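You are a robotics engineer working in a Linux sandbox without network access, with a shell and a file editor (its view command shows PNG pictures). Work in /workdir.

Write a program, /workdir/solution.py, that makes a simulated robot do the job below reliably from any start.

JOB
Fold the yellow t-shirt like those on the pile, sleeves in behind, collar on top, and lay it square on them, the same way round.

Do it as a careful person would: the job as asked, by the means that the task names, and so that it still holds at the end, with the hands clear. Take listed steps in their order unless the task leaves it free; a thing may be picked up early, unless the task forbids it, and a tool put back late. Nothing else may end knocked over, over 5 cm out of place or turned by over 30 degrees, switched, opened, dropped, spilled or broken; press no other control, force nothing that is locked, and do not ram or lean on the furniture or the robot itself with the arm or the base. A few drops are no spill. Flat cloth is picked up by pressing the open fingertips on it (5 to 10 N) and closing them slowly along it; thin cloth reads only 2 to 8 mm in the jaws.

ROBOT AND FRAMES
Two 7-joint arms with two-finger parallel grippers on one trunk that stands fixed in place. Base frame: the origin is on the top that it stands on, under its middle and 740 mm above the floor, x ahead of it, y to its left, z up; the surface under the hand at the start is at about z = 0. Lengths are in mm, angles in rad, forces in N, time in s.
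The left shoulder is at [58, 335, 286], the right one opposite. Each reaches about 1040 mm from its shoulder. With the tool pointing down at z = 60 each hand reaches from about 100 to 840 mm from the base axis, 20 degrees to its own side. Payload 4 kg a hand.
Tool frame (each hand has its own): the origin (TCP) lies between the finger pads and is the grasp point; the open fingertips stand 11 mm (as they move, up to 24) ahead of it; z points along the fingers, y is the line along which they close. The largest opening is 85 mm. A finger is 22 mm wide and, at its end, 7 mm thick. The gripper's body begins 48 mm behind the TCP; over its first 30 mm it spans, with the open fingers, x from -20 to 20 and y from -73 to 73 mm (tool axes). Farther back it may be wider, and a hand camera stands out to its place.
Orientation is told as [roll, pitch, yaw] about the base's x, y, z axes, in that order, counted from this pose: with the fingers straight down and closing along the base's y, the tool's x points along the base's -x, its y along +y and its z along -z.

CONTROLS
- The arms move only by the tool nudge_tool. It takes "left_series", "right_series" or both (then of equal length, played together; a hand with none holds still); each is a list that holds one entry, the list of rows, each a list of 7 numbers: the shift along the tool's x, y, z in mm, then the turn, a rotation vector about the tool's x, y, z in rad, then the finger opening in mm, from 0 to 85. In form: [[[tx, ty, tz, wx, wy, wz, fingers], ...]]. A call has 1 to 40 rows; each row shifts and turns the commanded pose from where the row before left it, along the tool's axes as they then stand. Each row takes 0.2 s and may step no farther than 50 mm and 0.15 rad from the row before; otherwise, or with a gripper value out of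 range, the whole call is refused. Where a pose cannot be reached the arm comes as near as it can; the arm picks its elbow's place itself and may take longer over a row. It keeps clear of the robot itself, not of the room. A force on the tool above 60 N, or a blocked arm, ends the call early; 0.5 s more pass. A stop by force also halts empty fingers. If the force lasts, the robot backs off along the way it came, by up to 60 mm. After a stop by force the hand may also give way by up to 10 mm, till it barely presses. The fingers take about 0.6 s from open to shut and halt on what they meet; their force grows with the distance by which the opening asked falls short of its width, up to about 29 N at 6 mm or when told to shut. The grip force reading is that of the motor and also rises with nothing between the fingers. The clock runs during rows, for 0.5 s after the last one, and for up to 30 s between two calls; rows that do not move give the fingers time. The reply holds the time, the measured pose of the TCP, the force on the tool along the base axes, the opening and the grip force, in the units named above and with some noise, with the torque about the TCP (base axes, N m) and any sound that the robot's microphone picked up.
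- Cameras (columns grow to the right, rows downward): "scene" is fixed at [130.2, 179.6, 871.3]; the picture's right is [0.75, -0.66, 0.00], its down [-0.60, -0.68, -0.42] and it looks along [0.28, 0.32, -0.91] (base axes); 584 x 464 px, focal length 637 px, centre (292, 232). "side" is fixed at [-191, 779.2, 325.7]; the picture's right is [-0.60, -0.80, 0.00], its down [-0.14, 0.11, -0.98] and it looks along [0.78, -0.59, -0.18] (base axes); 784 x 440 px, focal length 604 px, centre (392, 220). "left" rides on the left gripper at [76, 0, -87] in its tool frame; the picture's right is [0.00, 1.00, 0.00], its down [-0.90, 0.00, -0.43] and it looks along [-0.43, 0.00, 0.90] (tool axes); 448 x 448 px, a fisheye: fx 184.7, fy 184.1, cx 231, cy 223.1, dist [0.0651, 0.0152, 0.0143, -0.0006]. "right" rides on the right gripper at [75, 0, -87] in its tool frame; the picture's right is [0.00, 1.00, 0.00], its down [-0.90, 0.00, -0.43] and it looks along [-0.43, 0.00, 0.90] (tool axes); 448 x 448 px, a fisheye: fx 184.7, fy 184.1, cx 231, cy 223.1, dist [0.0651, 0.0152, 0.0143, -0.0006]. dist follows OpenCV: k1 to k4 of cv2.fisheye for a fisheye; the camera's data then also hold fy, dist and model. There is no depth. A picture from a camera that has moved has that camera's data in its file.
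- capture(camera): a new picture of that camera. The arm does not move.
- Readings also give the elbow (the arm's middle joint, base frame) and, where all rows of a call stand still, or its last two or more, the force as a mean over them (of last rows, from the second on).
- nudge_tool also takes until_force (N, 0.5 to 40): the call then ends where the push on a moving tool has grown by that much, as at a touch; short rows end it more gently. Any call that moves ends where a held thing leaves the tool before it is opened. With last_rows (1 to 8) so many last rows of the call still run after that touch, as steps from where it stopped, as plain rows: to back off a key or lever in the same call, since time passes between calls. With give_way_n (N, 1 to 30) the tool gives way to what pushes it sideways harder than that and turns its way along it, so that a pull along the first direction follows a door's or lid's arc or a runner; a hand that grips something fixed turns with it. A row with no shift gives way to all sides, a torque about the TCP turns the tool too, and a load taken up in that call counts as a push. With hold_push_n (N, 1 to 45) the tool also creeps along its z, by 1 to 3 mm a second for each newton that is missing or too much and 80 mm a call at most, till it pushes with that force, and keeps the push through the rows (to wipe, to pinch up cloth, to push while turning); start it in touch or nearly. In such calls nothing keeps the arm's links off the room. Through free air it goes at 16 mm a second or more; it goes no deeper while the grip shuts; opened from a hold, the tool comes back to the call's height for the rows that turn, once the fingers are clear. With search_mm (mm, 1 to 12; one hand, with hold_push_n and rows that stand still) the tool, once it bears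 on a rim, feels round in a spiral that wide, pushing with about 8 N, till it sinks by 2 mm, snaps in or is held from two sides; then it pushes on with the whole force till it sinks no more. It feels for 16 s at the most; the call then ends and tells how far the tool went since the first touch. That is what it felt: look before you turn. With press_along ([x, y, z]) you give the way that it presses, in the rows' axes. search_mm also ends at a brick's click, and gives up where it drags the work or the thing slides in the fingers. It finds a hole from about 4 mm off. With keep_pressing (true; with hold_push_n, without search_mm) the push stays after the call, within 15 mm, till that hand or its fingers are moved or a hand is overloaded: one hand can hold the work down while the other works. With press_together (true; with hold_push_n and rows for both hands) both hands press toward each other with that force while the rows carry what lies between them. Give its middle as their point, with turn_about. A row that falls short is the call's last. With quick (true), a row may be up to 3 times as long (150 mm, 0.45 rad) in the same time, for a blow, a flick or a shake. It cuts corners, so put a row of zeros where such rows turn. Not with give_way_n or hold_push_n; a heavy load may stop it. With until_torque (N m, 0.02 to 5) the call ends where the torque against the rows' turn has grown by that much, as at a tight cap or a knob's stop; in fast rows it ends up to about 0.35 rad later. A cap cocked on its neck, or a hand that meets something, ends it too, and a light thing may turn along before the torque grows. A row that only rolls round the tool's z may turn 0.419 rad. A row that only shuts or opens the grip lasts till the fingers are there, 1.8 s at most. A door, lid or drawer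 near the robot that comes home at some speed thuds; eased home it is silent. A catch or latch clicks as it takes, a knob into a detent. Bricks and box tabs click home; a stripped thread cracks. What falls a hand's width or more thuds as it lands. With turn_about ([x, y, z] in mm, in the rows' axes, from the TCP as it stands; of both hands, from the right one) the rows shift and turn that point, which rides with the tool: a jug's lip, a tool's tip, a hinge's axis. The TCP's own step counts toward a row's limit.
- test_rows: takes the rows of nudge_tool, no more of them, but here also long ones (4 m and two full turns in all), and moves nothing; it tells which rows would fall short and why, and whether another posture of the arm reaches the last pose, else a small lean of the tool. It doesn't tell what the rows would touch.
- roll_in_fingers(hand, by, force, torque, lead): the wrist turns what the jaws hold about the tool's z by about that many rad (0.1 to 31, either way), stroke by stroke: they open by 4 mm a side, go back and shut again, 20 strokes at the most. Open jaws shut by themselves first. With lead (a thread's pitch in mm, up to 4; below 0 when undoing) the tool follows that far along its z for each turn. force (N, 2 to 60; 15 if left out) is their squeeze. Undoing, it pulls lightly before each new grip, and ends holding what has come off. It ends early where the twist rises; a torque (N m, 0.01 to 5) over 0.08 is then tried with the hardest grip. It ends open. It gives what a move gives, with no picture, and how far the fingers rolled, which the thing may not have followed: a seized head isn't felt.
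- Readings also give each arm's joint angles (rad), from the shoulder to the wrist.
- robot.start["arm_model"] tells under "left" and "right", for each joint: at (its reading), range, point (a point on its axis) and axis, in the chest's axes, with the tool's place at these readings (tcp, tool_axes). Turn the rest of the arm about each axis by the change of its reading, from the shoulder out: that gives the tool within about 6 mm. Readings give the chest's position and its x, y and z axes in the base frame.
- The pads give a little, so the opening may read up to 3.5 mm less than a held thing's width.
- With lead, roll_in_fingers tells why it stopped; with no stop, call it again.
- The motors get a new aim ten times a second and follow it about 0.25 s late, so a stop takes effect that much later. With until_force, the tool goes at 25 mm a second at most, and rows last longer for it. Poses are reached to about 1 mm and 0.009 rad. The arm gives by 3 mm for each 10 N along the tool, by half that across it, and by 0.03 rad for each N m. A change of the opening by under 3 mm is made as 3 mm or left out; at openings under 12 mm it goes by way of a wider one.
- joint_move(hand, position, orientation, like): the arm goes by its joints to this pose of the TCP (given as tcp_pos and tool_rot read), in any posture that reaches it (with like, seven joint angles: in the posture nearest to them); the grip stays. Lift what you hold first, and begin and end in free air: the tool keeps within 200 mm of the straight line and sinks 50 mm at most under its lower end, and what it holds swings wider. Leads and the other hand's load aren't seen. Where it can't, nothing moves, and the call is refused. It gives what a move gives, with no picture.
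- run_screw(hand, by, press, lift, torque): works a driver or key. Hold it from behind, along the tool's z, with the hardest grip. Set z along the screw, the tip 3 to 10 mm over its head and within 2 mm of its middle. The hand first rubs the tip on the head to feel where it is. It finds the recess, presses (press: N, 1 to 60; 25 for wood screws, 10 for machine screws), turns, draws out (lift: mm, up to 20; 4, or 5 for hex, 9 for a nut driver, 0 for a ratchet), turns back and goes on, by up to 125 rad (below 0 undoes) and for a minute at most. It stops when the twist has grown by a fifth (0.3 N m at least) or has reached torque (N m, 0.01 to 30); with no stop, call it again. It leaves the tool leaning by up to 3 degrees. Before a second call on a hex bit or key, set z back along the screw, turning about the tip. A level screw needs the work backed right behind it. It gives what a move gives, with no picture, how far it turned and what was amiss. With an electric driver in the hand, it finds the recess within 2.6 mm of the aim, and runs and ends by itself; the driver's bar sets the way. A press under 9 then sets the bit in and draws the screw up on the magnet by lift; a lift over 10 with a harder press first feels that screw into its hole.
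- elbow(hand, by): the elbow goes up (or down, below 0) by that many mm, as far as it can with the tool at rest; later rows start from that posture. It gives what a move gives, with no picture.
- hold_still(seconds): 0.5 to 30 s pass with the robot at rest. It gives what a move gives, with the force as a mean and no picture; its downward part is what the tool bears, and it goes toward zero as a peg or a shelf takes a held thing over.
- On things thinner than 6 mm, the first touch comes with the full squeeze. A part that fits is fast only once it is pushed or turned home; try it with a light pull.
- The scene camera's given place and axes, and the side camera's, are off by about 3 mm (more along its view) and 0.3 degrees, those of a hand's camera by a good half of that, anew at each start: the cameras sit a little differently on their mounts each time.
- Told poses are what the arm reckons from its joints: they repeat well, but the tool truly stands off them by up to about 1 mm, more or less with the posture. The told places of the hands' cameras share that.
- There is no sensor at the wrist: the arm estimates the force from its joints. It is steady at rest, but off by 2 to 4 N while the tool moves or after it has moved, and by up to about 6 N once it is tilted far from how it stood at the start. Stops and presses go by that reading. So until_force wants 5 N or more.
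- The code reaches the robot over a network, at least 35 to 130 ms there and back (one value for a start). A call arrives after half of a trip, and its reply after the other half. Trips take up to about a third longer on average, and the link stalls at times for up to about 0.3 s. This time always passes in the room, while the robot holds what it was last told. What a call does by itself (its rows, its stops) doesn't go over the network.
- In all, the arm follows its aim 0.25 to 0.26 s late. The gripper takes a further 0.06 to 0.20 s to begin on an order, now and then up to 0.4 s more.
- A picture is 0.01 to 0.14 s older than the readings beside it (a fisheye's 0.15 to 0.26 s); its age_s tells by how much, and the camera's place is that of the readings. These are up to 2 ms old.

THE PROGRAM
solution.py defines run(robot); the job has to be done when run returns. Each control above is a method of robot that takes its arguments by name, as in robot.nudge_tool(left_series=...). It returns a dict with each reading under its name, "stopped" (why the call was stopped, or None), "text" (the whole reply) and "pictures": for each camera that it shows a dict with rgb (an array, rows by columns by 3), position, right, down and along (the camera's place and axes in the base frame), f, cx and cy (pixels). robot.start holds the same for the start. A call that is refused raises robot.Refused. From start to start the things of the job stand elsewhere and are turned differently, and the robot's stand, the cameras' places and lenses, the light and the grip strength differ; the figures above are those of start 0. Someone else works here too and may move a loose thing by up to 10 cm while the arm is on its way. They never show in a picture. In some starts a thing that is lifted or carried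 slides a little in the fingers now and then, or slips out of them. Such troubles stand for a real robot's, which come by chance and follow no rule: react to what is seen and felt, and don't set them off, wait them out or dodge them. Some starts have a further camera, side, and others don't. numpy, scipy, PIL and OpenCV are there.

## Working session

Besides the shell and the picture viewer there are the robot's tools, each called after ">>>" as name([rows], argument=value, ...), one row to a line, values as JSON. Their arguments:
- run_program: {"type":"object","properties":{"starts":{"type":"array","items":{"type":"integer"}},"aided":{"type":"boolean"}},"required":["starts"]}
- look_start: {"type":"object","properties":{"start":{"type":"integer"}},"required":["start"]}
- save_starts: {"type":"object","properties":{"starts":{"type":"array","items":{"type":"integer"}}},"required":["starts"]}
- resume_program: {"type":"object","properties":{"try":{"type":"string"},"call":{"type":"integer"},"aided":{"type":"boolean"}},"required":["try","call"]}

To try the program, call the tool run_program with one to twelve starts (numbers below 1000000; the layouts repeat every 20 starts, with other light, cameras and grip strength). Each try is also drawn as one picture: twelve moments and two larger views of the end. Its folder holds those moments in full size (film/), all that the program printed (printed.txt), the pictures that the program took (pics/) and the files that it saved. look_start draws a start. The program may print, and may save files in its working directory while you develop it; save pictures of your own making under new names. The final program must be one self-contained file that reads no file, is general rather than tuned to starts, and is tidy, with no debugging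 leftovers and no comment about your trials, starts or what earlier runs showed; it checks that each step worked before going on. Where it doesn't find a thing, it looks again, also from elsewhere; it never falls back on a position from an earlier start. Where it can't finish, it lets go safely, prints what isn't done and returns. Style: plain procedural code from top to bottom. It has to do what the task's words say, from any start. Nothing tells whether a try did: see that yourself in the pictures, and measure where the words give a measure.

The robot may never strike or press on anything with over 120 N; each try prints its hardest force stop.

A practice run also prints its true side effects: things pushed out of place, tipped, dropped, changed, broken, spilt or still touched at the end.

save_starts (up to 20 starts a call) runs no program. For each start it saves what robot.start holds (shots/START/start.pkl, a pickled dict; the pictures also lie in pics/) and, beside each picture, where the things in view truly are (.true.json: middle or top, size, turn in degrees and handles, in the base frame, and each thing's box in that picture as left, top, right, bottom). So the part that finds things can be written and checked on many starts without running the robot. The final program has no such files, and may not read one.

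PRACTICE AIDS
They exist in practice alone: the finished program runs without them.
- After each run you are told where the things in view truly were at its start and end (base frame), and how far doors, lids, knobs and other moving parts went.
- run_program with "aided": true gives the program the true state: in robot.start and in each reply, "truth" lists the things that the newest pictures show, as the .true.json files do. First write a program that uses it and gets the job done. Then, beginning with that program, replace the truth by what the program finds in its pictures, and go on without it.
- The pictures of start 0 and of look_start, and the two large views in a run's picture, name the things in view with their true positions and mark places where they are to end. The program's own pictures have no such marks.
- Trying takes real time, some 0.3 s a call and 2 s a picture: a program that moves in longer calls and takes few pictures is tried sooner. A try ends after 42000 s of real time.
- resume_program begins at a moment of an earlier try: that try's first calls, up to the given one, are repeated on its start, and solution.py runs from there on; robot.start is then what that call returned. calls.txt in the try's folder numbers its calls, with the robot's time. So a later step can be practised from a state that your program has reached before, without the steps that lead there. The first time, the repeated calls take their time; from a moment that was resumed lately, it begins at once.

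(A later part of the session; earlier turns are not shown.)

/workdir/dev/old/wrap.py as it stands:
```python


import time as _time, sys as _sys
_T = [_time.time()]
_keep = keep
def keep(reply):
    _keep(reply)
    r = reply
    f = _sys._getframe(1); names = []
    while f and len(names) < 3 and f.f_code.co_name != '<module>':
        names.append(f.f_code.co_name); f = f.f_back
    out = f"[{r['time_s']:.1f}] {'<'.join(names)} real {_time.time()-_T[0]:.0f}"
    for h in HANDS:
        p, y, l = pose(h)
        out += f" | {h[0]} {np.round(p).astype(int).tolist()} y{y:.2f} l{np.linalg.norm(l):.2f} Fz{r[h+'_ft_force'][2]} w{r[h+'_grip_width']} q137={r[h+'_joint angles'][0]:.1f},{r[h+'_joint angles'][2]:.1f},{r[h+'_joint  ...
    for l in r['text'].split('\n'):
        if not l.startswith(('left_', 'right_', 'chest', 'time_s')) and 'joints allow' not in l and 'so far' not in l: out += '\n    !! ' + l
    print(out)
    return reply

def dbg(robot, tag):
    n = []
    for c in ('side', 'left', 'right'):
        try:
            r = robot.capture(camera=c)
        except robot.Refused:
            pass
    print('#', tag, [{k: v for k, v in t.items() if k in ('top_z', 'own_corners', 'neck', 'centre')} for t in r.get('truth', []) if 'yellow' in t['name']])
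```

```bash
cd /workdir && cat dev/main.py
```

```text
"""Folds the spread yellow t-shirt with both hands and lays it on the pile.

Each side is pinched along its fold line, lifted and drawn outward, so that the sleeve goes under.
The strip is then pinched across its middle, hung from both hands and draped onto the pile.
A hand's pose is the place of its shut fingertips, the yaw of its camera and the lean of its wrist.
"""
import itertools

import cv2
import numpy as np
from scipy import ndimage
from scipy.optimize import least_squares
from scipy.spatial import ConvexHull, cKDTree
from scipy.spatial.transform import Rotation

HANDS = ("left", "right")
UP = np.array([0.0, 0.0, 1.0])
UPRIGHT = np.zeros(3)
TOOL_DOWN = np.diag([-1.0, 1.0, -1.0])
TIP = 24.0                               # the shut fingertips stand this far ahead of the TCP
CAMERA = np.array([76.0, 0.0, -111.0])   # the hand camera, from the fingertips in tool axes

# Balls (x, y, z, radius) that fill a hand, from its fingertips in tool axes, and the trunk's post.
HAND_BALLS = np.array([(0, 0, -20, 14), (0, 35, -70, 24), (0, -35, -70, 24), (0, 0, -115, 38), (0, 0, -170, 40),
                       (0, 0, -230, 40), (0, 0, -285, 42), (0, 0, -333, 48), (82, 0, -122, 18),
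                       (55, 25, -172, 20), (55, -25, -172, 20), (-42, 0, -127, 17)], float)
POST_BALLS = np.array([(0, 0, 15, 55), (0, 0, 75, 42), *((-50, 0, z, 30) for z in range(90, 700, 30))], float)
LINK_RADIUS = 47.0

CLOTH_TOP = 6.0     # height of the cloth on the table
FLARE = 12.0        # the strip widens by this much while it hangs
UNROLL = 7.0        # a side fold rolls outward by this much while the other side is laid down
HELD = 1.2          # the jaws read more than this with cloth between them

state = {}          # the newest reading, the arms' measures and the lie of the work


class Unfinished(Exception):
    """The job cannot be carried on."""


# ---------------------------------------------------------------- geometry

def wrap(angle):
    return (angle + np.pi) % (2 * np.pi) - np.pi


def unit(v):
    return np.asarray(v, float) / np.linalg.norm(v)


def flat(v):
    return np.array([v[0], v[1], 0.0])


def heading(v):
    return np.arctan2(v[1], v[0])


def toward(angle):
    return np.array([np.cos(angle), np.sin(angle), 0.0])


def turned(v, angle):
    return Rotation.from_rotvec(np.multiply.outer(angle, UP)).apply(v)


def tool_axes(yaw, lean=UPRIGHT):
    """Tool pointing down, its camera toward yaw, its wrist leant over by the level vector lean (rad)."""
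    turn = Rotation.from_rotvec(np.multiply.outer(yaw + np.pi, UP))
    return (Rotation.from_rotvec(np.cross(UP, lean)) * turn).as_matrix() @ TOOL_DOWN


def yaw_and_lean(axes):
    back = -axes[:, 2]
    side = np.hypot(back[0], back[1])
    lean = flat(back) / max(side, 1e-9) * np.arctan2(side, back[2])
    upright = tool_axes(0.0, lean).T @ axes
    return -np.arctan2(upright[1, 0], upright[0, 0]), lean


# ---------------------------------------------------------------- the arms

def read_arms(start):
    for hand in HANDS:
        model = start["arm_model"][hand]
        points = np.array(model["point"]) + start["chest position"]
        tcp = np.array(model["tcp"]) + start["chest position"]
        upper = np.linalg.norm(points[3] - points[1])
        fore = np.linalg.norm(points[5] - points[3])
        bend = model["range"][3][1]
        state[hand] = dict(shoulder=np.array([*points[0][:2], points[1][2]]), upper=upper, fore=fore,
                           wrist=np.linalg.norm(tcp - points[5]) + TIP, bow=model["range"][5][1],
                           shortest=np.sqrt(upper ** 2 + fore ** 2 + 2 * upper * fore * np.cos(bend)),
                           sense=model["axis"][6][2] / -model["tool_axes"][2][2])


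def wrist_and_elbow(hand, tip, lean):
    """Where these joints stand with the elbow up; takes arrays of poses too."""
    arm = state[hand]
    angle = np.linalg.norm(lean, axis=-1, keepdims=True)
    wrist = tip + arm["wrist"] * (lean * np.sinc(angle / np.pi) + UP * np.cos(angle))
    length = np.linalg.norm(wrist - arm["shoulder"], axis=-1, keepdims=True)
    along = (wrist - arm["shoulder"]) / length
    rise = UP - along * along[..., 2:]
    rise = rise / np.linalg.norm(rise, axis=-1, keepdims=True)
    cos = np.clip((arm["upper"] ** 2 + length ** 2 - arm["fore"] ** 2) / (2 * arm["upper"] * length), -1, 1)
    return wrist, arm["shoulder"] + arm["upper"] * (cos * along + np.sqrt(1 - cos ** 2) * rise)


def reach_margin(hand, tip, lean=UPRIGHT):
    """By how many mm the arm is inside its reach there."""
    arm = state[hand]
    wrist, elbow = wrist_and_elbow(hand, tip, lean)
    length = np.linalg.norm(wrist - arm["shoulder"], axis=-1)
    bow = np.arccos(np.clip(np.sum((wrist - elbow) * (tip - wrist), -1) / arm["fore"] / arm["wrist"], -1, 1))
    return np.minimum.reduce([length - arm["shortest"], arm["upper"] + arm["fore"] - length,
                              200 * (arm["bow"] - bow)])


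def twist_of(hand, tip, yaw, lean):
    """The last joint's turn from the middle of its range, where the camera points away from the arm's foot."""
    return wrap(yaw - heading((wrist_and_elbow(hand, tip, lean)[0] - state[hand]["shoulder"]).T))


def arm_balls(hand, tips, yaws, leans):
    """For a row of poses, the balls that fill the hand, the arm's links and its column."""
    shoulder = state[hand]["shoulder"]
    wrists, elbows = wrist_and_elbow(hand, tips, leans)
    shares = np.linspace(0, 1, 8)[:, None, None]
    parts = [(tips + np.einsum("kij,bj->bki", tool_axes(yaws, leans), HAND_BALLS[:, :3]), HAND_BALLS[:, 3]),
             (np.vstack([shoulder + shares * (elbows - shoulder), elbows + shares * (wrists - elbows)]), LINK_RADIUS),
             (flat(shoulder) + shares * shoulder[2] * UP + 0 * tips, LINK_RADIUS)]
    return [np.dstack([places, np.ones(places.shape[:2]) * np.reshape(radii, (-1, 1))]) for places, radii in parts]


def crowding(balls, others, gap):
    """For each pose, by how much the two sets of balls come nearer than that gap."""
    apart = np.linalg.norm(balls[:, None, :, :3] - others[None, :, :, :3], axis=-1)
    lack = np.maximum(gap + balls[:, None, :, 3] + others[None, :, :, 3] - apart, 0)
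    return np.sqrt(np.sum(lack ** 2, axis=(0, 1)))


# ---------------------------------------------------------------- moving

def keep(reply):
    state["reading"] = reply
    return reply


def pose(hand):
    reading = state["reading"]
    axes = Rotation.from_euler("xyz", reading[hand + "_tool_rot"]).as_matrix() @ TOOL_DOWN
    return (np.array(reading[hand + "_tcp_pos"]) + TIP * axes[:, 2], *yaw_and_lean(axes))


def rows_for(hand, steps):
    tip, yaw, lean = pose(hand)
    axes = tool_axes(yaw, lean)
    tcp = tip - TIP * axes[:, 2]
    rows = []
    for tip, yaw, lean, opening in steps:
        next_axes = tool_axes(yaw, lean)
        next_tcp = tip - TIP * next_axes[:, 2]
        turn = Rotation.from_matrix(axes.T @ next_axes).as_rotvec()
        rows.append([float(n) for n in (*axes.T @ (next_tcp - tcp), *turn, opening)])
        tcp, axes = next_tcp, next_axes
    return rows


def move(robot, paths, opening, step=40.0):
    """Takes the hands together through their lists of poses and tells whether they arrived."""
    steps = {hand: [] for hand in paths}
    last = {hand: pose(hand) for hand in paths}
    twist = {hand: state["reading"][hand + "_joint angles"][6] * state[hand]["sense"] for hand in paths}
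    for goals in zip(*paths.values()):
        legs, count = {}, 1
        for hand, (tip, yaw, lean) in zip(paths, goals):
            tip0, yaw0, lean0 = last[hand]
            turn = wrap(yaw - yaw0)
            swing = wrap(twist_of(hand, tip, yaw, lean) - twist_of(hand, *last[hand]) - turn)
            if opening > 0 and abs(twist[hand] + turn + swing) > np.pi:
                turn -= 2 * np.pi * np.sign(twist[hand] + turn + swing)
            twist[hand] += turn + swing
            legs[hand] = (tip - tip0, turn, lean - lean0)
            count = max(count, int(np.ceil(max(np.linalg.norm(tip - tip0) / step,
                                               (abs(turn) + np.linalg.norm(lean - lean0)) / 0.135))))
        for hand, (shift, turn, tilt) in legs.items():
            tip0, yaw0, lean0 = last[hand]
            steps[hand] += [(tip0 + shift * f, yaw0 + turn * f, lean0 + tilt * f, opening)
                            for f in np.arange(1, count + 1) / count]
            last[hand] = steps[hand][-1][:3]
    for first in range(0, len(steps[hand]), 36):
        batch = {hand: steps[hand][first:first + 36] for hand in paths}
        reply = keep(robot.nudge_tool(**{hand + "_series": [rows_for(hand, batch[hand])] for hand in paths}))
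        if reply["stopped"] or any(np.linalg.norm(pose(hand)[0] - batch[hand][-1][0]) > 7 for hand in paths):
            return False
    return True


def settle(robot, hand):
    """Brings a strayed elbow back over the line from the shoulder to the wrist."""
    reading = state["reading"]
    joints = reading[hand + "_joint angles"]
    if abs(joints[2]) < 0.6:
        return
    tip, yaw, lean = pose(hand)
    sense = state[hand]["sense"]
    bearing = heading(wrist_and_elbow(hand, tip, lean)[0] - state[hand]["shoulder"])
    like = [sense * bearing, 0.3, 0.0, joints[3], 0.0, joints[5], sense * twist_of(hand, tip, yaw, lean)]
    try:
        keep(robot.joint_move(hand=hand, position=list(reading[hand + "_tcp_pos"]),
                              orientation=list(reading[hand + "_tool_rot"]), like=[float(q) for q in like]))
    except robot.Refused:
        pass


def park(robot, hand):
    """Takes the hand up and out of the other hand's way."""
    place = flat(state[hand]["shoulder"]) + 400 * state["along"] + 200 * UP
    if np.linalg.norm(pose(hand)[0] - place) > 10:
        move(robot, {hand: [(place, heading(state["along"]), UPRIGHT)]}, 85)
        settle(robot, hand)


# ---------------------------------------------------------------- seeing

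def picture_from(robot, camera):
    return robot.capture(camera=camera)["pictures"][camera]


def pixel_of(picture, points):
    offset = points - np.asarray(picture["position"])
    x, y, z = (offset @ np.asarray(picture[axis]) for axis in ("right", "down", "along"))
    if picture.get("model") == "fisheye":
        radius = np.maximum(np.hypot(x, y), 1e-6)
        angle = np.arctan2(radius, z)
        scale = angle * (1 + sum(k * angle ** (2 * i + 2) for i, k in enumerate(picture["dist"]))) / radius
        seen = angle < 1.1
    else:
        scale, seen = 1 / np.maximum(z, 1), z > 1
    column = picture["cx"] + picture["f"] * x * scale
    row = picture["cy"] + picture.get("fy", picture["f"]) * y * scale
    return np.where(seen, column, -9).astype(np.float32), np.where(seen, row, -9).astype(np.float32)


def top_view(picture, centre, height, half, mm):
    """The picture laid onto a level square at that height: its colours and the place under each cell."""
    ticks = np.arange(-half, half + mm / 2, mm)
    xs, ys = np.meshgrid(centre[0] + ticks, centre[1] + ticks)
    places = np.dstack([xs, ys, np.full_like(xs, height)])
    rgb = cv2.remap(np.ascontiguousarray(picture["rgb"]), *pixel_of(picture, places), cv2.INTER_LINEAR)
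    return cv2.GaussianBlur(rgb.astype(np.float32), (0, 0), 0.8), places * (1, 1, 0)


def warmth(rgb):
    return (rgb[..., 0] - rgb[..., 2]) / (np.maximum(rgb[..., 0], rgb[..., 2]) + 5)


def yellow_cells(rgb):
    tint = warmth(rgb)
    lit = (rgb[..., 0] > 30) & (rgb[..., 1] > 0.5 * rgb[..., 0])
    cloth, table = tint[lit & (tint > 0.55)], tint[lit & (tint > 0.05) & (tint < 0.48)]
    if cloth.size < 50 or table.size < 50:
        return lit & (tint > 0.55)
    return lit & (tint > max(0.5, (np.median(cloth) + np.median(table)) / 2))


def blue_cells(rgb):
    tint = warmth(rgb)
    bare = (rgb[..., 0] > 70) & (tint > 0.05) & (tint < 0.48)
    table = np.median(rgb[bare], axis=0) if bare.any() else np.array([160.0, 140.0, 120.0])
    return (rgb[..., 2] > 28) & (tint < warmth(table) - 0.24) & (rgb[..., 1] / table[1] > 1.16 * rgb[..., 0] / table[0])


def largest_patch(cells):
    labels, count = ndimage.label(ndimage.binary_opening(cells, iterations=2))
    if count == 0:
        return np.zeros_like(cells)
    return ndimage.binary_fill_holes(labels == 1 + np.argmax(np.bincount(labels.ravel())[1:]))


def patch_in(picture, colour, centre, height, half, mm):
    """The places covered by the biggest patch of that colour round this centre, or None."""
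    rgb, places = top_view(picture, centre, height, half, mm)
    patch = largest_patch(colour(rgb))
    return places[patch] if patch.sum() * mm ** 2 > 4000 else None


def locate(pictures, colour, height):
    """Rough place of the biggest patch of that colour ahead of the robot, or None."""
    cells = False
    for picture in pictures:
        rgb, places = top_view(picture, (400, 0), height, 900, 5.0)
        cells = cells | colour(rgb) & (np.abs(places[..., 0] - 400) < 450)
    patch = largest_patch(cells)
    return places[patch].mean(0) if patch.sum() * 25 > 4000 else None


def table_direction(pictures, place):
    """Of the directions square to the table's grain and edges, the one that leads toward this place."""
    total = 0
    for picture in pictures:
        rgb, _ = top_view(picture, place, 0.0, 450, 2.0)
        bare = ndimage.binary_erosion((rgb[..., 0] > 50) & (warmth(rgb) > 0.05) & ~yellow_cells(rgb), iterations=6)
        grey = np.log(rgb.sum(-1) + 10)
        slope = ndimage.gaussian_filter(grey, 1.5, order=(0, 1)) + 1j * ndimage.gaussian_filter(grey, 1.5, order=(1, 0))
        grain = ndimage.gaussian_filter(np.minimum(np.abs(slope), 0.01) * np.exp(2j * np.angle(slope)), 5)
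        total += np.sum((np.abs(grain) * np.exp(2j * np.angle(grain)))[bare])
    return toward(heading(place) + wrap(np.angle(total) - 4 * heading(place)) / 4)


def mirror_axis(points, angles):
    """Of these directions through the points' middle, the one that mirrors them best."""
    offsets = points - points.mean(0)
    cells = np.round(offsets[:, :2] / 2).astype(int)
    size = np.abs(cells).max() * 2
    grid = np.zeros((2 * size + 1, 2 * size + 1), np.float32)
    grid[cells[:, 0] + size, cells[:, 1] + size] = 1
    scores = []
    for axis in map(toward, angles):
        image = (2 * np.outer(offsets[::7] @ axis, axis) - offsets[::7])[:, :2] / 2 + size
        scores.append(ndimage.map_coordinates(grid, image.T, order=1).mean())
    return angles[int(np.argmax(scores))]


def rim(along, out, marks):
    """How far a patch reaches outward at each of these marks along it."""
    return np.array([out[np.abs(along - mark) < 3].max(initial=out.min()) for mark in marks])


def collar_direction(points):
    """Of the spread shirt: along its axis, toward the end with the sleeves."""
    up = toward(mirror_axis(points, np.radians(np.arange(0, 180, 2.0))))
    offsets = points - points.mean(0)
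    x, y = np.abs(offsets @ np.cross(up, UP)), offsets @ up
< truncated lines 338-493 >
...(np.minimum.reduce(margins), 25) - 25 * abs(turn) - 0.01 * np.linalg.norm(shifts, axis=1)
        choices.append((merit.max(), spots[np.argmax(merit)], heading(way)))
    return max(choices, key=lambda choice: choice[0])[1:]


def choose_shift(shirt, ends, out, spot, turn, pile):
    """The slide after which both hands reach the first fold line and can draw it to its spot; None if none is needed."""
    shifts = shifts_around()
    way, rest = turned(out, turn / 2), spot - ends.mean(0) - shifts
    corners = shirt["points"][ConvexHull(shirt["points"][:, :2]).vertices]
    fit = np.minimum.reduce([*(reach_margin(hand, end + shifts + 20 * UP) for hand, end in zip(HANDS, ends)),
                             *(room_margin(corner + shifts, pile) + 25 for corner in corners),
                             rest @ way - abs(turn) * np.linalg.norm(ends[0] - ends[1]) / 2 + 20,
                             55 - np.abs(rest @ np.cross(way, UP))])
    shift = shifts[np.argmax(np.minimum(fit, 18) - 0.02 * np.linalg.norm(shifts, axis=1))]
    return shift if fit[len(shifts) // 2] < 5 and np.linalg.norm(shift) > 15 else None


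def plan_stroke(ends, yaws, way, keys):
    """Both hands' poses as they carry the line between ends through keys of (middle, turn, wished lean).

    The first key hovers and the second one pinches. The wrists lean as wished along way, as far as
    reach and room allow, and keep their lean along the line so as not to twist the cloth.
    """
    middles, turns, wishes = (np.array(column) for column in zip(*keys))
    tips = [middles + turned(end - ends.mean(0), turns) for end in ends]
    ways, bars = turned(way, turns), turned(unit(ends[0] - ends[1]), turns)
    firmness = np.where(np.arange(len(keys)) == 1, 200, 12)

    def leans_of(x):
        return [forward[:, None] * ways + side[:, None] * bars for forward, side in x.reshape(2, 2, -1)]

    def faults(x):
        leans = leans_of(x)
        balls = [arm_balls(hand, tips[i], yaws[i] + turns, leans[i]) for i, hand in enumerate(HANDS)]
        found = [2 * crowding(balls[0][0], balls[1][0], 8), crowding(balls[0][1], balls[1][1], 15)]
        for i, (forward, side) in enumerate(x.reshape(2, 2, -1)):
            found += [np.maximum(15 - reach_margin(HANDS[i], tips[i], leans[i]), 0),
                      crowding(balls[i][0], np.vstack([*balls[1 - i][1:], balls[i][2]]), 20),
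                      crowding(np.vstack(balls[i][:2]), POST_BALLS[:, None], 20),
                      60 * np.maximum(np.abs(twist_of(HANDS[i], tips[i], yaws[i] + turns, leans[i])) - 2.4, 0),
                      firmness * (forward - wishes), 10 * np.diff(forward),
                      8 * side, 20 * (side - side[1]), 15 * np.diff(side)]
        return np.concatenate(found)

    guesses = [np.array([[sense * wishes, 0 * wishes + side] for side in (0.2, -0.2)]).ravel() for sense in (1, -1)]
    fits = [least_squares(faults, guess, bounds=(-0.9, 0.9), max_nfev=30, ftol=1e-3) for guess in guesses]
    leans = leans_of(min(fits, key=lambda fit: fit.cost).x)
    return {hand: list(zip(tips[i], yaws[i] + turns, leans[i])) for i, hand in enumerate(HANDS)}


def plan_tuck(ends, out, flap, spot, turn):
    """Lifts the fold line inward till the flap hangs free, then lays it outward at its spot."""
    line = np.cross(out, UP)
    yaws = [min((heading(line), heading(-line)), key=lambda yaw: abs(twist_of(hand, end, yaw, UPRIGHT)))
            for hand, end in zip(HANDS, ends)]
    middle = ends.mean(0)
    back = max(50, flap - 10 - (spot - middle) @ out + 200 * abs(turn))
    top = middle - back * out
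    keys = [(middle + 100 * UP, 0, 0), (middle, 0, 0), (middle - 0.12 * back * out + 45 * UP, 0, 0),
            (middle - 0.5 * back * out + 0.8 * flap * UP, 0, 0), *[(top + (flap - 5) * UP, 0, 0)] * 2]
    run = np.linalg.norm(spot - top)
    for way, height in ((10, flap - 22), (40, flap - 34), (run / 2, flap / 2 + 10), (run - 35, 42), (run - 10, 20), (run, 10)):
        keys.append((top + (spot - top) * way / run + height * UP, turn * way / run, 0.35 * (way / run) ** 2))
    keys.append((spot + 15 * turned(out, turn) + 95 * UP, turn, 0.2))
    return plan_stroke(ends, yaws, out, keys)


def plan_drape(strip, pile):
    """Hangs the strip by its middle, brushes its ends over the pile's collar edge and lays it down."""
    shoulders = rim(strip["x"], strip["y"], 0.85 * np.percentile(strip["x"], (1, 99))).mean()
    cross = shoulders / 2 - 5
    ends = np.array([strip["origin"] + cross * strip["up"]
                     + side * (rim(strip["y"], side * strip["x"], [cross])[0] - 16) * strip["right"] for side in (-1, 1)])
    ends = ends[np.argsort(-ends[:, 1])]
    yaw = heading((ends[0] - ends[1]) * (1 if state["near"] == "left" else -1))
    middle, turn = ends.mean(0), wrap(heading(pile["up"]) - heading(strip["up"]))
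    hang, top, edge = strip["length"] - cross - 15, pile["top"], pile["length"] / 2

    def over_pile(way, height, lean=0.0):
        return pile["middle"] - way * pile["up"] + height * UP, turn, lean

    high = hang + top + 15
    above = over_pile(40 - edge, high)[0]
    keys = [(middle + height * UP, 0, 0) for height in (100, 0, 40, 110, high)]
    keys += [((middle + high * UP) * (1 - f) + above * f, turn * f, 0) for f in np.linspace(0.2, 1, 5)]
    keys += [over_pile(-edge - 32, high), over_pile(-edge - 32, hang + top - 37),
             over_pile(20 - edge, hang + top - 37), over_pile(70 - edge, hang + top - 50),
             over_pile(edge - 68, top + 85, 0.1), over_pile(edge - 43, top + 48, 0.2),
             over_pile(edge - 26, top + 24, 0.3), over_pile(edge - 19, top + 14, 0.35), over_pile(edge - 10, top + 100, 0.2)]
    return plan_stroke(ends, (yaw, yaw), -strip["up"], keys)


# ---------------------------------------------------------------- handling cloth

def holding():
    return all(HELD < state["reading"][hand + "_grip_width"] < 15 for hand in HANDS)


def follow(robot, stroke, keys, step=22.0):
    """Carries the cloth through these keys of the stroke and tells whether both hands still have it."""
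    if not move(robot, {hand: [stroke[hand][key] for key in keys] for hand in HANDS}, 0, step) and holding():
        distances = [np.linalg.norm(stroke["left"][key][0] - pose("left")[0]) for key in keys]
        for key in keys[min(np.argmin(distances) + 1, len(keys) - 1):]:
            move(robot, {hand: [stroke[hand][key]] for hand in HANDS}, 0, step)
    return holding()


def let_go(robot, goals):
    """Opens the fingers, draws them off the cloth along themselves and goes on to these poses."""
    paths = {}
    for hand in HANDS:
        tip, yaw, lean = pose(hand)
        back = -tool_axes(yaw, lean)[:, 2]
        shift = flat(goals[hand][0] - tip)
        paths[hand] = [(tip + way * back + share * shift, yaw, lean)
                       for way, share in ((0.7, 0), (1.4, 0), (2.1, 0), (12, 0.3), (25, 0.7))] + [goals[hand]]
    if not move(robot, paths, 28, 30):
        move(robot, {hand: [goals[hand]] for hand in HANDS}, 28, 30)


def take_hold(robot, stroke, shirt, opening, watch):
    """Pinches the cloth with both hands and tells whether they have it; with watch, not if the shirt has moved."""
    above = {hand: stroke[hand][0] for hand in HANDS}
    park(robot, state["far"])
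    move(robot, {state["near"]: [above[state["near"]]]}, opening)
    settle(robot, state["near"])
    move(robot, {state["far"]: [above[state["far"]]]}, opening)
    arrived = True
    for height in (50, 8):
        arrived = move(robot, {hand: [(stroke[hand][1][0] + height * UP, *stroke[hand][1][1:])] for hand in HANDS}, opening)
        if height == 50 and watch and has_moved(robot, shirt):
            arrived = False
            break
    if arrived:
        rows = [[0, 0, 0, 0, 0, 0, opening]] * 4
        rows += [[0.7 * (-1) ** k, 0, 0, 0, 0, 0, opening * (1 - k / 8)] for k in range(1, 9)] + [[0] * 7] * 2
        keep(robot.nudge_tool(left_series=[rows], right_series=[rows], hold_push_n=7.5))
        if holding():
            return True
    let_go(robot, above)
    return False


def put_back(robot, stroke, key):
    """Retraces the stroke from this key to where the cloth was taken, and lets go."""
    move(robot, {hand: stroke[hand][key:1:-1] for hand in HANDS}, 0, 22)
    let_go(robot, {hand: stroke[hand][0] for hand in HANDS})


def slide(robot, shirt, shift):
    """Draws the spread shirt over the table under the open fingertips."""
    hand, way = state["near"], unit(shift)
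    place = shirt["points"].mean(0) + 85 * way
    yaw = min((heading(way), heading(-way)), key=lambda yaw: abs(twist_of(hand, place + shift / 2, yaw, UPRIGHT)))
    if move(robot, {hand: [(place + 80 * UP, yaw, UPRIGHT), (place - 6 * UP, yaw, UPRIGHT)]}, 85):
        count = int(np.ceil(np.linalg.norm(shift) / 12))
        rows = [[0, 0, 0, 0, 0, 0, 85]] * 3 + [[*map(float, tool_axes(yaw).T @ shift / count), 0, 0, 0, 85]] * count
        keep(robot.nudge_tool(**{hand + "_series": [rows]}, hold_push_n=5))
    move(robot, {hand: [(pose(hand)[0] + 80 * UP, yaw, UPRIGHT)]}, 85)


# ---------------------------------------------------------------- the job

def lies_as_before(shirt, before):
    return before is not None and np.linalg.norm(shirt["origin"] - before["origin"]) < 6


def fold_sides(robot, shirt, pile):
    """Tucks the sides under till the shirt is a strip that fits the pile, and returns that strip."""
    half, span, length = (pile["width"] - FLARE) / 2, np.ptp(shirt["x"]) / 2, shirt["length"]
    before = goal = None
    for _ in range(8):
        if abs(shirt["length"] - length) > 40:
            raise Unfinished("the t-shirt lies crumpled")
        sides = [side for side in (-1, 1) if np.percentile(side * shirt["x"], 99.9) > half + 20]
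        if not sides:
            return shirt
        side = min(sides, key=lambda side: side * shirt["right"] @ state["along"])
        out, up = side * shirt["right"], shirt["up"]
        crease = half - UNROLL if len(sides) == 2 else half
        ends = crease_ends(shirt, side * crease)
        spot, turn, shift = ends.mean(0) + 8 * out, 0.0, None
        if len(sides) == 2:
            body = crease + rim(shirt["y"], -side * shirt["x"], [length / 4])[0]
            goal = goal or choose_spot(ends, out, 2 * half - UNROLL, body, pile)
            spot, turn = goal[0], wrap(goal[1] - heading(out))
            shift = choose_shift(shirt, ends, out, spot, turn, pile)
        place = shirt["points"].mean(0)
        if shift is not None:
            slide(robot, shirt, shift)
            place = place + shift
        else:
            stroke = plan_tuck(ends, out, span - crease, spot, turn)
            if take_hold(robot, stroke, shirt, 36, not lies_as_before(shirt, before)):
                if not follow(robot, stroke, range(2, 6), 25):
                    put_back(robot, stroke, 4)
                else:
                    follow(robot, stroke, range(6, 12))
                    let_go(robot, {hand: stroke[hand][-1] for hand in HANDS})
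                    place, up = spot - (35 * len(sides) + 45) * turned(out, turn), turned(up, turn)
        before, shirt = shirt, look_at_shirt(robot, place, up)
    raise Unfinished("the sides are not folded in")


def glimpse_pile(robot, pile):
    """The pile as it lies now, seen from where the hands are."""
    for camera in (*HANDS, "scene"):
        points = patch_in(picture_from(robot, camera), blue_cells, pile["middle"], pile["height"], 260, 1.0)
        seen = None if points is None else measure_pile(points, pile["height"])
        if seen and abs(seen["width"] - pile["width"]) + abs(seen["length"] - pile["length"]) < 25:
            return seen
    return pile


def lay_on_pile(robot, strip, pile):
    """Folds the strip in half onto the pile and returns the pile as last seen."""
    before = None
    for _ in range(4):
        stroke = plan_drape(strip, pile)
        if take_hold(robot, stroke, strip, 44, not lies_as_before(strip, before)):
            if follow(robot, stroke, range(2, 3)):
                break
            put_back(robot, stroke, 2)
        before, strip = strip, look_at_shirt(robot, strip["points"].mean(0), strip["up"])
    else:
        raise Unfinished("the strip cannot be taken up; the t-shirt is not on the pile")
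    for tries_left in (2, 1, 0):
        if not (follow(robot, stroke, range(3, 11), 28) and follow(robot, stroke, range(11, 18), 20)):
            raise Unfinished("the t-shirt slipped from a hand")
        if not tries_left or not has_moved(robot, pile):
            break
        follow(robot, stroke, [*range(16, 12, -1), *range(9, 3, -1)], 28)
        pile = glimpse_pile(robot, pile)
        stroke = plan_drape(strip, pile)
    let_go(robot, {hand: stroke[hand][-1] for hand in HANDS})
    return pile


def misfit(robot, pile):
    """By how many mm each edge of the laid shirt stands out over the pile's."""
    near = state["near"]
    tip, yaw, lean = pose(near)
    move(robot, {near: [(tip + 100 * state["along"] + 60 * UP, yaw, lean)]}, 28)
    park(robot, near)
    picture = look_over(robot, state["far"], pile["middle"], pile["top"] + 300)
    points = patch_in(picture, yellow_cells, pile["middle"], pile["top"] + 10, 260, 1.5)
    if points is None:
        raise Unfinished("the t-shirt is not on the pile")
    return np.array([np.percentile((points - pile["middle"]) @ (side * pile[axis]), 99.9) - pile[size] / 2
                     for axis, size in (("right", "width"), ("up", "length")) for side in (-1, 1)])


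def do_job(robot):
    place = search(robot, yellow_cells, CLOTH_TOP, "the yellow t-shirt")
    state["near"], state["far"] = HANDS if place[1] > 0 else HANDS[::-1]
    state["along"] = table_direction([robot.start["pictures"][camera] for camera in ("scene", *HANDS)], place)
    pile = look_at_pile(robot, search(robot, blue_cells, 30.0, "the pile"))
    shirt = look_at_shirt(robot, place)
    state["feet"] = [np.zeros(3), *(flat(state[hand]["shoulder"]) for hand in HANDS)]
    across = np.vstack([*state["feet"], shirt["points"], pile["points"]]) @ np.cross(UP, state["along"])
    state["table"] = (min(across.min(), across[:3].min() - LINK_RADIUS), max(across.max(), across[:3].max() + LINK_RADIUS))
    strip = fold_sides(robot, shirt, pile)
    pile = lay_on_pile(robot, strip, pile)
    edges = misfit(robot, pile)
    if np.abs([*edges, edges[:2].sum(), edges[2:].sum()]).max() > 25:
        raise Unfinished("the t-shirt lies on the pile, but its edges are off by %s mm" % np.round(edges))
    print("The t-shirt lies folded on the pile; its edges are within %.0f mm of the pile's." % np.abs(edges).max())


def run(robot):
    keep(robot.start)
    read_arms(robot.start)
    try:
        do_job(robot)
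    except (Unfinished, robot.Refused) as reason:
        print("Not done:", reason)
        if any(state["reading"][hand + "_grip_width"] < 15 for hand in HANDS):
            let_go(robot, {hand: (pose(hand)[0] + 80 * UP, *pose(hand)[1:]) for hand in HANDS})
```

```bash
cd /workdir && cat dev/wrap.py dev/final.py dev/ends.py dev/mont.py; ls runs | tail -30
```

```text
import time as _time, sys as _sys
_T = [_time.time()]
_keep = keep
def _names(n=3, d=2):
    f = _sys._getframe(d); names = []
    while f and len(names) < n and f.f_code.co_name != '<module>':
        if not f.f_code.co_name.startswith('_'): names.append(f.f_code.co_name)
        f = f.f_back
    return '<'.join(names)
def keep(reply):
    _keep(reply)
    r = reply
    out = f"[{r['time_s']:.1f}] {_names()} real {_time.time()-_T[0]:.0f}"
    for h in HANDS:
        p, y, l = pose(h)
        out += f" | {h[0]} {np.round(p).astype(int).tolist()} y{y:.2f} l{np.linalg.norm(l):.2f} Fz{r[h+'_ft_force'][2]} w{r[h+'_grip_width']} q137={r[h+'_joint angles'][0]:.1f},{r[h+'_joint angles'][2]:.1f},{r[h+'_joint angles'][6]:.1f}"
    for l in r['text'].split('\n'):
        if l.strip() and not l.startswith(('left_', 'right_', 'chest', 'time_s')) and 'joints allow' not in l and 'so far' not in l: out += f"\n    !! [{r['time_s']:.0f}] " + l
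    print(out)
    return reply

def _side(robot):
    try:
        robot.capture(camera='side')
    except robot.Refused:
        pass

def _log(name, show, after=None):
    inner = globals()[name]
    def _w(*a, **k):
        r = inner(*a, **k)
        print('#', name, show(r, *a))
        if after: after(a[0])
        return r
    globals()[name] = _w

def _shirt(s, *a):
    L = s['length']; m = [20, L / 2 - 10, L - 50]
    return 'origin %s up %.1f len %.0f L %s R %s' % (s['origin'][:2].round(), np.degrees(heading(s['up'])), L, rim(s['y'], -s['x'], m).round(), rim(s['y'], s['x'], m).round()) + ' max %.0f %.0f' % (-s['x'].min(), s['x'].max())
def _pile(p, *a):
    return p and 'middle %s dir %.1f size %.0f %.0f top %.0f' % (p['middle'][:2].round(), np.degrees(heading(p['up'])) - 90, p['width'], p['length'], p['top'])
_log('look_at_shirt', _shirt)
_log('look_at_pile', _pile)
_log('glimpse_pile', _pile)
_log('has_moved', lambda r, *a: r)
_log('choose_shift', lambda r, *a: r)
_log('take_hold', lambda r, *a: (r, [state['reading'][h + '_grip_width'] for h in HANDS]))
_log('follow', lambda r, *a: (r, list(a[2])[-1], [state['reading'][h + '_grip_width'] for h in HANDS]), _side)
_log('misfit', lambda r, *a: r.round(), _side)
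_run = run
def run(robot):
    global FLARE
    FLARE = (12.0, 22.0)[int(robot.start['left_tcp_pos'][0] * 10) % 2]
    print('# FLARE', FLARE, list(robot.start['pictures']))
    _run(robot)
import sys, glob, json, os, re, cv2, numpy as np
sys.path.insert(0,'/workdir/dev')
from vis import loadpic, truth, ortho
import base as b
# usage: final.py out run... : last overhead picture of each run in the true pile's frame
def pile_of(n):
    T=truth(n%20); p=T.get('folded blue t-shirt')
    if p is None: return np.array([101,147,0.]), np.radians(127), None
    return b.flat(p['centre']), np.radians(p['yaw']+90), T.get('folded green t-shirt')
ims=[]
for run in sys.argv[2:]:
    n=int(run.split('start')[1]); c,a,g=pile_of(n); up=b.toward(a); r=np.cross(up,b.UP)
    best=None
    for f in sorted(glob.glob(f'/workdir/runs/{run}/pics/*_[lr]*.png'))[-4:]:
        p=loadpic(f); d=np.linalg.norm(b.flat(p['position'])-c)
        if p['position'][2]>250 and (best is None or d<=best[0]+5): best=(d,p)
    p=best[1]; K=0.55; N=480
    rgb=ortho(p,c,r,-up,N,N,K,z=50); m=b.largest_patch(b.yellow_cells(cv2.GaussianBlur(rgb.astype(np.float32),(0,0),1.2)))
    im=np.clip(rgb[:,:,::-1]*(200/max(np.percentile(rgb[...,0][m],70),1) if m.any() else 1),0,255).astype(np.uint8).copy()
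    px=lambda x,y:(int(N/2+x/K),int(N/2-y/K))
    cv2.rectangle(im,px(-81.5,89),px(81.5,-89),(255,0,0),1)
    txt=''
    if m.any():
        yy,xx=np.nonzero(m); x=(xx-N/2)*K; y=(N/2-yy)*K
        rect=cv2.minAreaRect(np.c_[x,y].astype(np.float32)); ang=(rect[2]+45)%90-45
        txt='L%+.0f R%+.0f T%+.0f B%+.0f  %.0fx%.0f f%.2f a%.0f'%(-x.min()-81.5,x.max()-81.5,y.max()-89,-y.min()-89,np.ptp(x),np.ptp(y),m.sum()*K*K/np.ptp(x)/np.ptp(y),ang)
    print(run,txt)
    cv2.putText(im,run,(5,18),0,0.6,(0,0,255),2); cv2.putText(im,txt,(5,472),0,0.6,(0,0,255),2); ims.append(im)
while len(ims)%4 and len(ims)>4: ims.append(ims[0]*0)
cv2.imwrite('/workdir/pics/'+sys.argv[1],np.vstack([np.hstack(ims[i:i+4]) for i in range(0,len(ims),4)]))
import sys, glob, cv2, numpy as np
# usage: ends.py out run... : the two large end views of each film picture
ims=[]
for r in sys.argv[2:]:
    im=cv2.imread(f'/workdir/runs/{r}/film.png'); e=im[600:,:640].copy()
    cv2.putText(e,r,(5,20),0,0.6,(0,0,255),2); ims.append(e)
while len(ims)%3: ims.append(ims[0]*0)
cv2.imwrite('/workdir/pics/'+sys.argv[1],np.vstack([np.hstack(ims[i:i+3]) for i in range(0,len(ims),3)]))
import sys, glob, cv2, numpy as np, os
# usage: mont.py run out cams from to [width]
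run,out,cams=sys.argv[1:4]; lo=int(sys.argv[4]) if len(sys.argv)>4 else 1; hi=int(sys.argv[5]) if len(sys.argv)>5 else 9999
H=int(sys.argv[6]) if len(sys.argv)>6 else 400
d=glob.glob(f'/workdir/runs/{run}*')[0]
fs=[f for f in sorted(glob.glob(d+'/pics/*.png')) if lo<=int(os.path.basename(f).split('_')[0])<=hi and os.path.basename(f)[:-4].split('_')[1] in cams.split(',')]
rows=[[]];w=0
for f in fs:
    im=cv2.imread(f); im=cv2.resize(im,(int(im.shape[1]*H/im.shape[0]),H),interpolation=cv2.INTER_AREA)
    cv2.putText(im,os.path.basename(f)[:-4],(5,20),0,0.6,(0,0,255),2)
    if w+im.shape[1]>2000: rows.append([]); w=0
    rows[-1].append(im); w+=im.shape[1]
rows=[np.hstack(r) for r in rows]; W=max(r.shape[1] for r in rows)
cv2.imwrite('/workdir/pics/'+out,np.vstack([np.pad(r,((0,0),(0,W-r.shape[1]),(0,0))) for r in rows]))
print(len(fs))
002_start11
003_start11
004_start12
004_start13
004_start6
005_start0
005_start1
005_start3
005_start6
006_start1
007_start3
008_start1
008_start10
008_start15
008_start17
008_start3
008_start6
009_start14
011_start20
011_start22
011_start23
011_start24
011_start25
011_start27
011_start28
011_start29
011_start31
011_start34
011_start36
011_start37
```

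```bash
cd /workdir && sed -n 332,496p dev/main.py
```

```text
def collar_direction(points):
    """Of the spread shirt: along its axis, toward the end with the sleeves."""
    up = toward(mirror_axis(points, np.radians(np.arange(0, 180, 2.0))))
    offsets = points - points.mean(0)
    x, y = np.abs(offsets @ np.cross(up, UP)), offsets @ up
    return up * np.sign(y[x > 0.85 * x.max()].mean())


def measure_shirt(points, up):
    """Axes and outline of the shirt, sides folded or not; its origin is on the hem, below the collar's middle."""
    for _ in range(2):
        x, y = points @ np.cross(up, UP), points @ up
        marks = np.linspace(y.min() + 25, y.min() + 0.48 * np.ptp(y), 24)
        middles = (rim(y, x, marks) - rim(y, -x, marks)) / 2
        up = turned(up, -np.median((middles[12:] - middles[:12]) / (marks[12] - marks[0])))
    right = np.cross(up, UP)
    x, y = points @ right, points @ up
    marks = np.arange(-120, 121, 2.0) + (x[y > y.max() - 10].min() + x[y > y.max() - 10].max()) / 2
    tops = np.maximum(rim(x, y, marks), y.max() - 40)
    windows = np.lib.stride_tricks.sliding_window_view(tops, 57)
    notch = np.minimum(windows[:, 5], windows[:, -6]) - windows[:, 28]
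    centre = marks[28 + np.argmax(notch - 2 * np.abs(windows - windows[:, ::-1]).mean(1))]
    hem = np.percentile(y[np.abs(x - centre) < 40], 0.2)
    return dict(points=points, origin=centre * right + hem * up, up=up, right=right, x=x - centre, y=y - hem,
                length=y.max() - hem, colour=yellow_cells, height=CLOTH_TOP)


def measure_pile(points, height):
    """Middle, collar direction and size of the folded shirt that covers these places; None if it is none."""
    angle = np.radians(cv2.minAreaRect(points[:, :2].astype(np.float32))[2])
    offsets = points - points.mean(0)
    dents = []
    for up in map(toward, angle + np.arange(4) * np.pi / 2):
        dents.append(rim(offsets @ np.cross(up, UP), offsets @ up, (-42, 0, 42)) @ (0.5, -1, 0.5))
    up = toward(mirror_axis(points, angle + np.argmax(dents) * np.pi / 2 + np.radians(np.arange(-10, 10.1, 0.5))))
    right = np.cross(up, UP)
    (x0, x1), (y0, y1) = (np.percentile(points @ axis, (0.1, 99.9)) for axis in (right, up))
    if np.diff(np.sort(dents))[-1] < 2.5 or len(points) < 0.8 * (x1 - x0) * (y1 - y0):
        return None
    return dict(points=points, middle=right * (x0 + x1) / 2 + up * (y0 + y1) / 2, up=up, right=right,
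                width=x1 - x0 + 12, length=y1 - y0 + 12, colour=blue_cells, height=height, top=height + 8)


# ---------------------------------------------------------------- looking

def look_over(robot, hand, place, height):
    """A picture from the hand's camera, held that high over this place."""
    out = unit(flat(place - state[hand]["shoulder"]))
    choices = []
    for swing, back in itertools.product((0.0, 0.8, -0.8, 1.6, -1.6), (0.0, 0.15, 0.3, -0.15)):
        yaw, lean = heading(out) + swing, -back * out
        tip = flat(place) + height * UP - 0.5 * height * back * out - tool_axes(yaw, lean) @ CAMERA
        choices.append((min(reach_margin(hand, tip, lean), 25) - 10 * abs(back) - 2 * abs(swing), (tip, yaw, lean)))
    move(robot, {hand: [max(choices, key=lambda choice: choice[0])[1]]}, 85)
    keep(robot.hold_still(seconds=0.5))
    return picture_from(robot, hand)


def search(robot, colour, height, name):
    """Rough place of a thing; the hands turn their cameras round till it shows."""
    for _ in range(4):
        place = locate([picture_from(robot, camera) for camera in ("scene", *HANDS)], colour, height)
        if place is not None:
            return place
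        for hand in HANDS:
            tip, yaw, _ = pose(hand)
            move(robot, {hand: [(flat(tip) + max(tip[2], 260) * UP, yaw + np.pi / 2, UPRIGHT)]}, 85)
    raise Unfinished(name + " is not to be seen")


def look_at_shirt(robot, place, up=None):
    park(robot, state["far"])
    for _ in range(4):
        points = patch_in(look_over(robot, state["near"], place, 400), yellow_cells, place, CLOTH_TOP, 360, 1.5)
        if points is None:
            place = search(robot, yellow_cells, CLOTH_TOP, "the yellow t-shirt")
        elif np.linalg.norm(points.mean(0) - place) > 50:
            place = points.mean(0)
        else:
            return measure_shirt(points, collar_direction(points) if up is None else up)
    raise Unfinished("the yellow t-shirt cannot be made out")


def pile_height(robot, place):
    """Height of the pile's outline, where the sight lines from two views of it cross."""
    cameras, slopes = [], []
    for offset in (150 * state["along"], UPRIGHT):
        picture = look_over(robot, state["far"], place + offset, 330)
        points = patch_in(picture, blue_cells, place, 0.0, 260, 1.5)
        if points is None:
            return None
        cameras.append(points.mean(0))
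        slopes.append((flat(picture["position"]) - points.mean(0)) / picture["position"][2])
    spread = slopes[1] - slopes[0]
    return (cameras[0] - cameras[1]) @ spread / (spread @ spread)


def look_at_pile(robot, place, height=None):
    for attempt in range(4):
        height = height or pile_height(robot, place)
        if height:
            picture = look_over(robot, state["far"], place + 25 * attempt * state["along"], height + 300)
            points = patch_in(picture, blue_cells, place, height, 220, 1.0)
            if points is not None:
                pile = measure_pile(points, height)
                if pile and np.linalg.norm(pile["middle"] - place) < 40:
                    return pile
                place = points.mean(0)
                continue
        place = search(robot, blue_cells, height or 30.0, "the pile")
    raise Unfinished("the pile cannot be made out")


def has_moved(robot, thing):
    """Whether the thing now shows outside the outline that it had when it was measured."""
    outline = cKDTree(thing["points"][::3])
    for camera in ("scene", *HANDS):
        picture = picture_from(robot, camera)
        points = patch_in(picture, thing["colour"], thing["points"].mean(0), thing["height"], 300, 3.0)
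        if points is not None:
            slant = np.linalg.norm(points - flat(picture["position"]), axis=1) / picture["position"][2]
            if np.sum(outline.query(points)[0] > 12 + 14 * slant) > 50:
                return True
    return False


# ---------------------------------------------------------------- planning

def room_margin(places, pile):
    """How far cloth at these places stays from the pile, the robot's feet and the table's known limits."""
    offset = places - pile["middle"]
    gap = np.hypot(np.maximum(np.abs(offset @ pile["right"]) - pile["width"] / 2, 0),
                   np.maximum(np.abs(offset @ pile["up"]) - pile["length"] / 2, 0)) - 20
    feet = [np.linalg.norm(places - foot, axis=-1) - 60 for foot in state["feet"]]
    across = places @ np.cross(UP, state["along"])
    return np.minimum.reduce([gap, *feet, across - state["table"][0], state["table"][1] - across])


def crease_ends(shirt, x):
    """The left and right hands' pinch points on the fold line that runs up the shirt at x."""
    ends = [shirt["origin"] + x * shirt["right"] + y * shirt["up"]
            for y in (rim(shirt["x"], shirt["y"], [x])[0] - 18, 13)]
    return np.array(sorted(ends, key=lambda end: -end[1]))


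def shifts_around():
    ticks = np.arange(-320, 321, 8.0)
    return np.array([(x, y, 0) for x in ticks for y in ticks])


def choose_spot(ends, out, width, body, pile):
    """Where the first fold is to lie and which way it is to face, so that both hands also reach the second one."""
    shifts = shifts_around()
    spots, choices = ends.mean(0) + shifts, []
    for turn in np.radians(np.arange(-25, 26, 5.0)):
        way, bar = turned(out, turn), turned(ends[0] - ends[1], turn) / 2
        margins = [room_margin(spots + share * bar + depth * way, pile)
                   for share in np.linspace(-1, 1, 7) for depth in (12, 12 - body)]
        for hand, places in zip(HANDS, (spots + bar, spots - bar)):
            margins += [reach_margin(hand, places + 10 * UP) + 30, reach_margin(hand, places - width * way + 20 * UP)]
        merit = np.minimum(np.minimum.reduce(margins), 25) - 25 * abs(turn) - 0.01 * np.linalg.norm(shifts, axis=1)
        choices.append((merit.max(), spots[np.argmax(merit)], heading(way)))
    return max(choices, key=lambda choice: choice[0])[1:]
```

```bash
cd /workdir && sed -i 's/np.array(\[101,147,0.\]), np.radians(127), None/np.array([111,145,0.]), np.radians(143+90), None/' dev/final.py && python3 dev/final.py f.png 011_start{20,22,23,24,25,27,28,29,31,34,36,37}; grep -H 'FLARE' runs/011_start*/printed.txt
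```

```text
011_start20 L+13 R-4 T+5 B+8  172x191 f0.82 a6
011_start22 L+19 R+2 T-8 B+9  184x179 f0.84 a3
011_start23 L+16 R-4 T+4 B-3  175x179 f0.84 a0
011_start24 L+14 R+6 T+12 B-5  183x184 f0.82 a3
011_start25 L+16 R+12 T+3 B+6  191x187 f0.83 a0
011_start27 L+13 R+10 T-2 B+6  186x182 f0.86 a0
011_start28 L+12 R+11 T+2 B+3  186x184 f0.86 a-1
011_start29 L+22 R-7 T+0 B+9  178x187 f0.87 a2
011_start31 L+16 R+8 T+2 B+2  187x182 f0.85 a3
011_start34 L+9 R-7 T+1 B+6  164x185 f0.88 a0
011_start36 L+12 R-3 T-5 B+12  172x184 f0.85 a3
011_start37 L+15 R+5 T-2 B+7  183x183 f0.87 a0
runs/011_start20/printed.txt:# FLARE 22.0 ['scene', 'right', 'left', 'side']
runs/011_start22/printed.txt:# FLARE 22.0 ['scene', 'right', 'left', 'side']
runs/011_start23/printed.txt:# FLARE 22.0 ['scene', 'right', 'left', 'side']
runs/011_start24/printed.txt:# FLARE 22.0 ['scene', 'right', 'left', 'side']
runs/011_start25/printed.txt:# FLARE 22.0 ['scene', 'right', 'left', 'side']
runs/011_start27/printed.txt:# FLARE 12.0 ['scene', 'right', 'left', 'side']
runs/011_start28/printed.txt:# FLARE 12.0 ['scene', 'right', 'left', 'side']
runs/011_start29/printed.txt:# FLARE 12.0 ['scene', 'right', 'left', 'side']
runs/011_start31/printed.txt:# FLARE 22.0 ['scene', 'right', 'left', 'side']
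runs/011_start34/printed.txt:# FLARE 22.0 ['scene', 'right', 'left', 'side']
runs/011_start36/printed.txt:# FLARE 22.0 ['scene', 'right', 'left', 'side']
runs/011_start37/printed.txt:# FLARE 12.0 ['scene', 'right', 'left', 'side']
```

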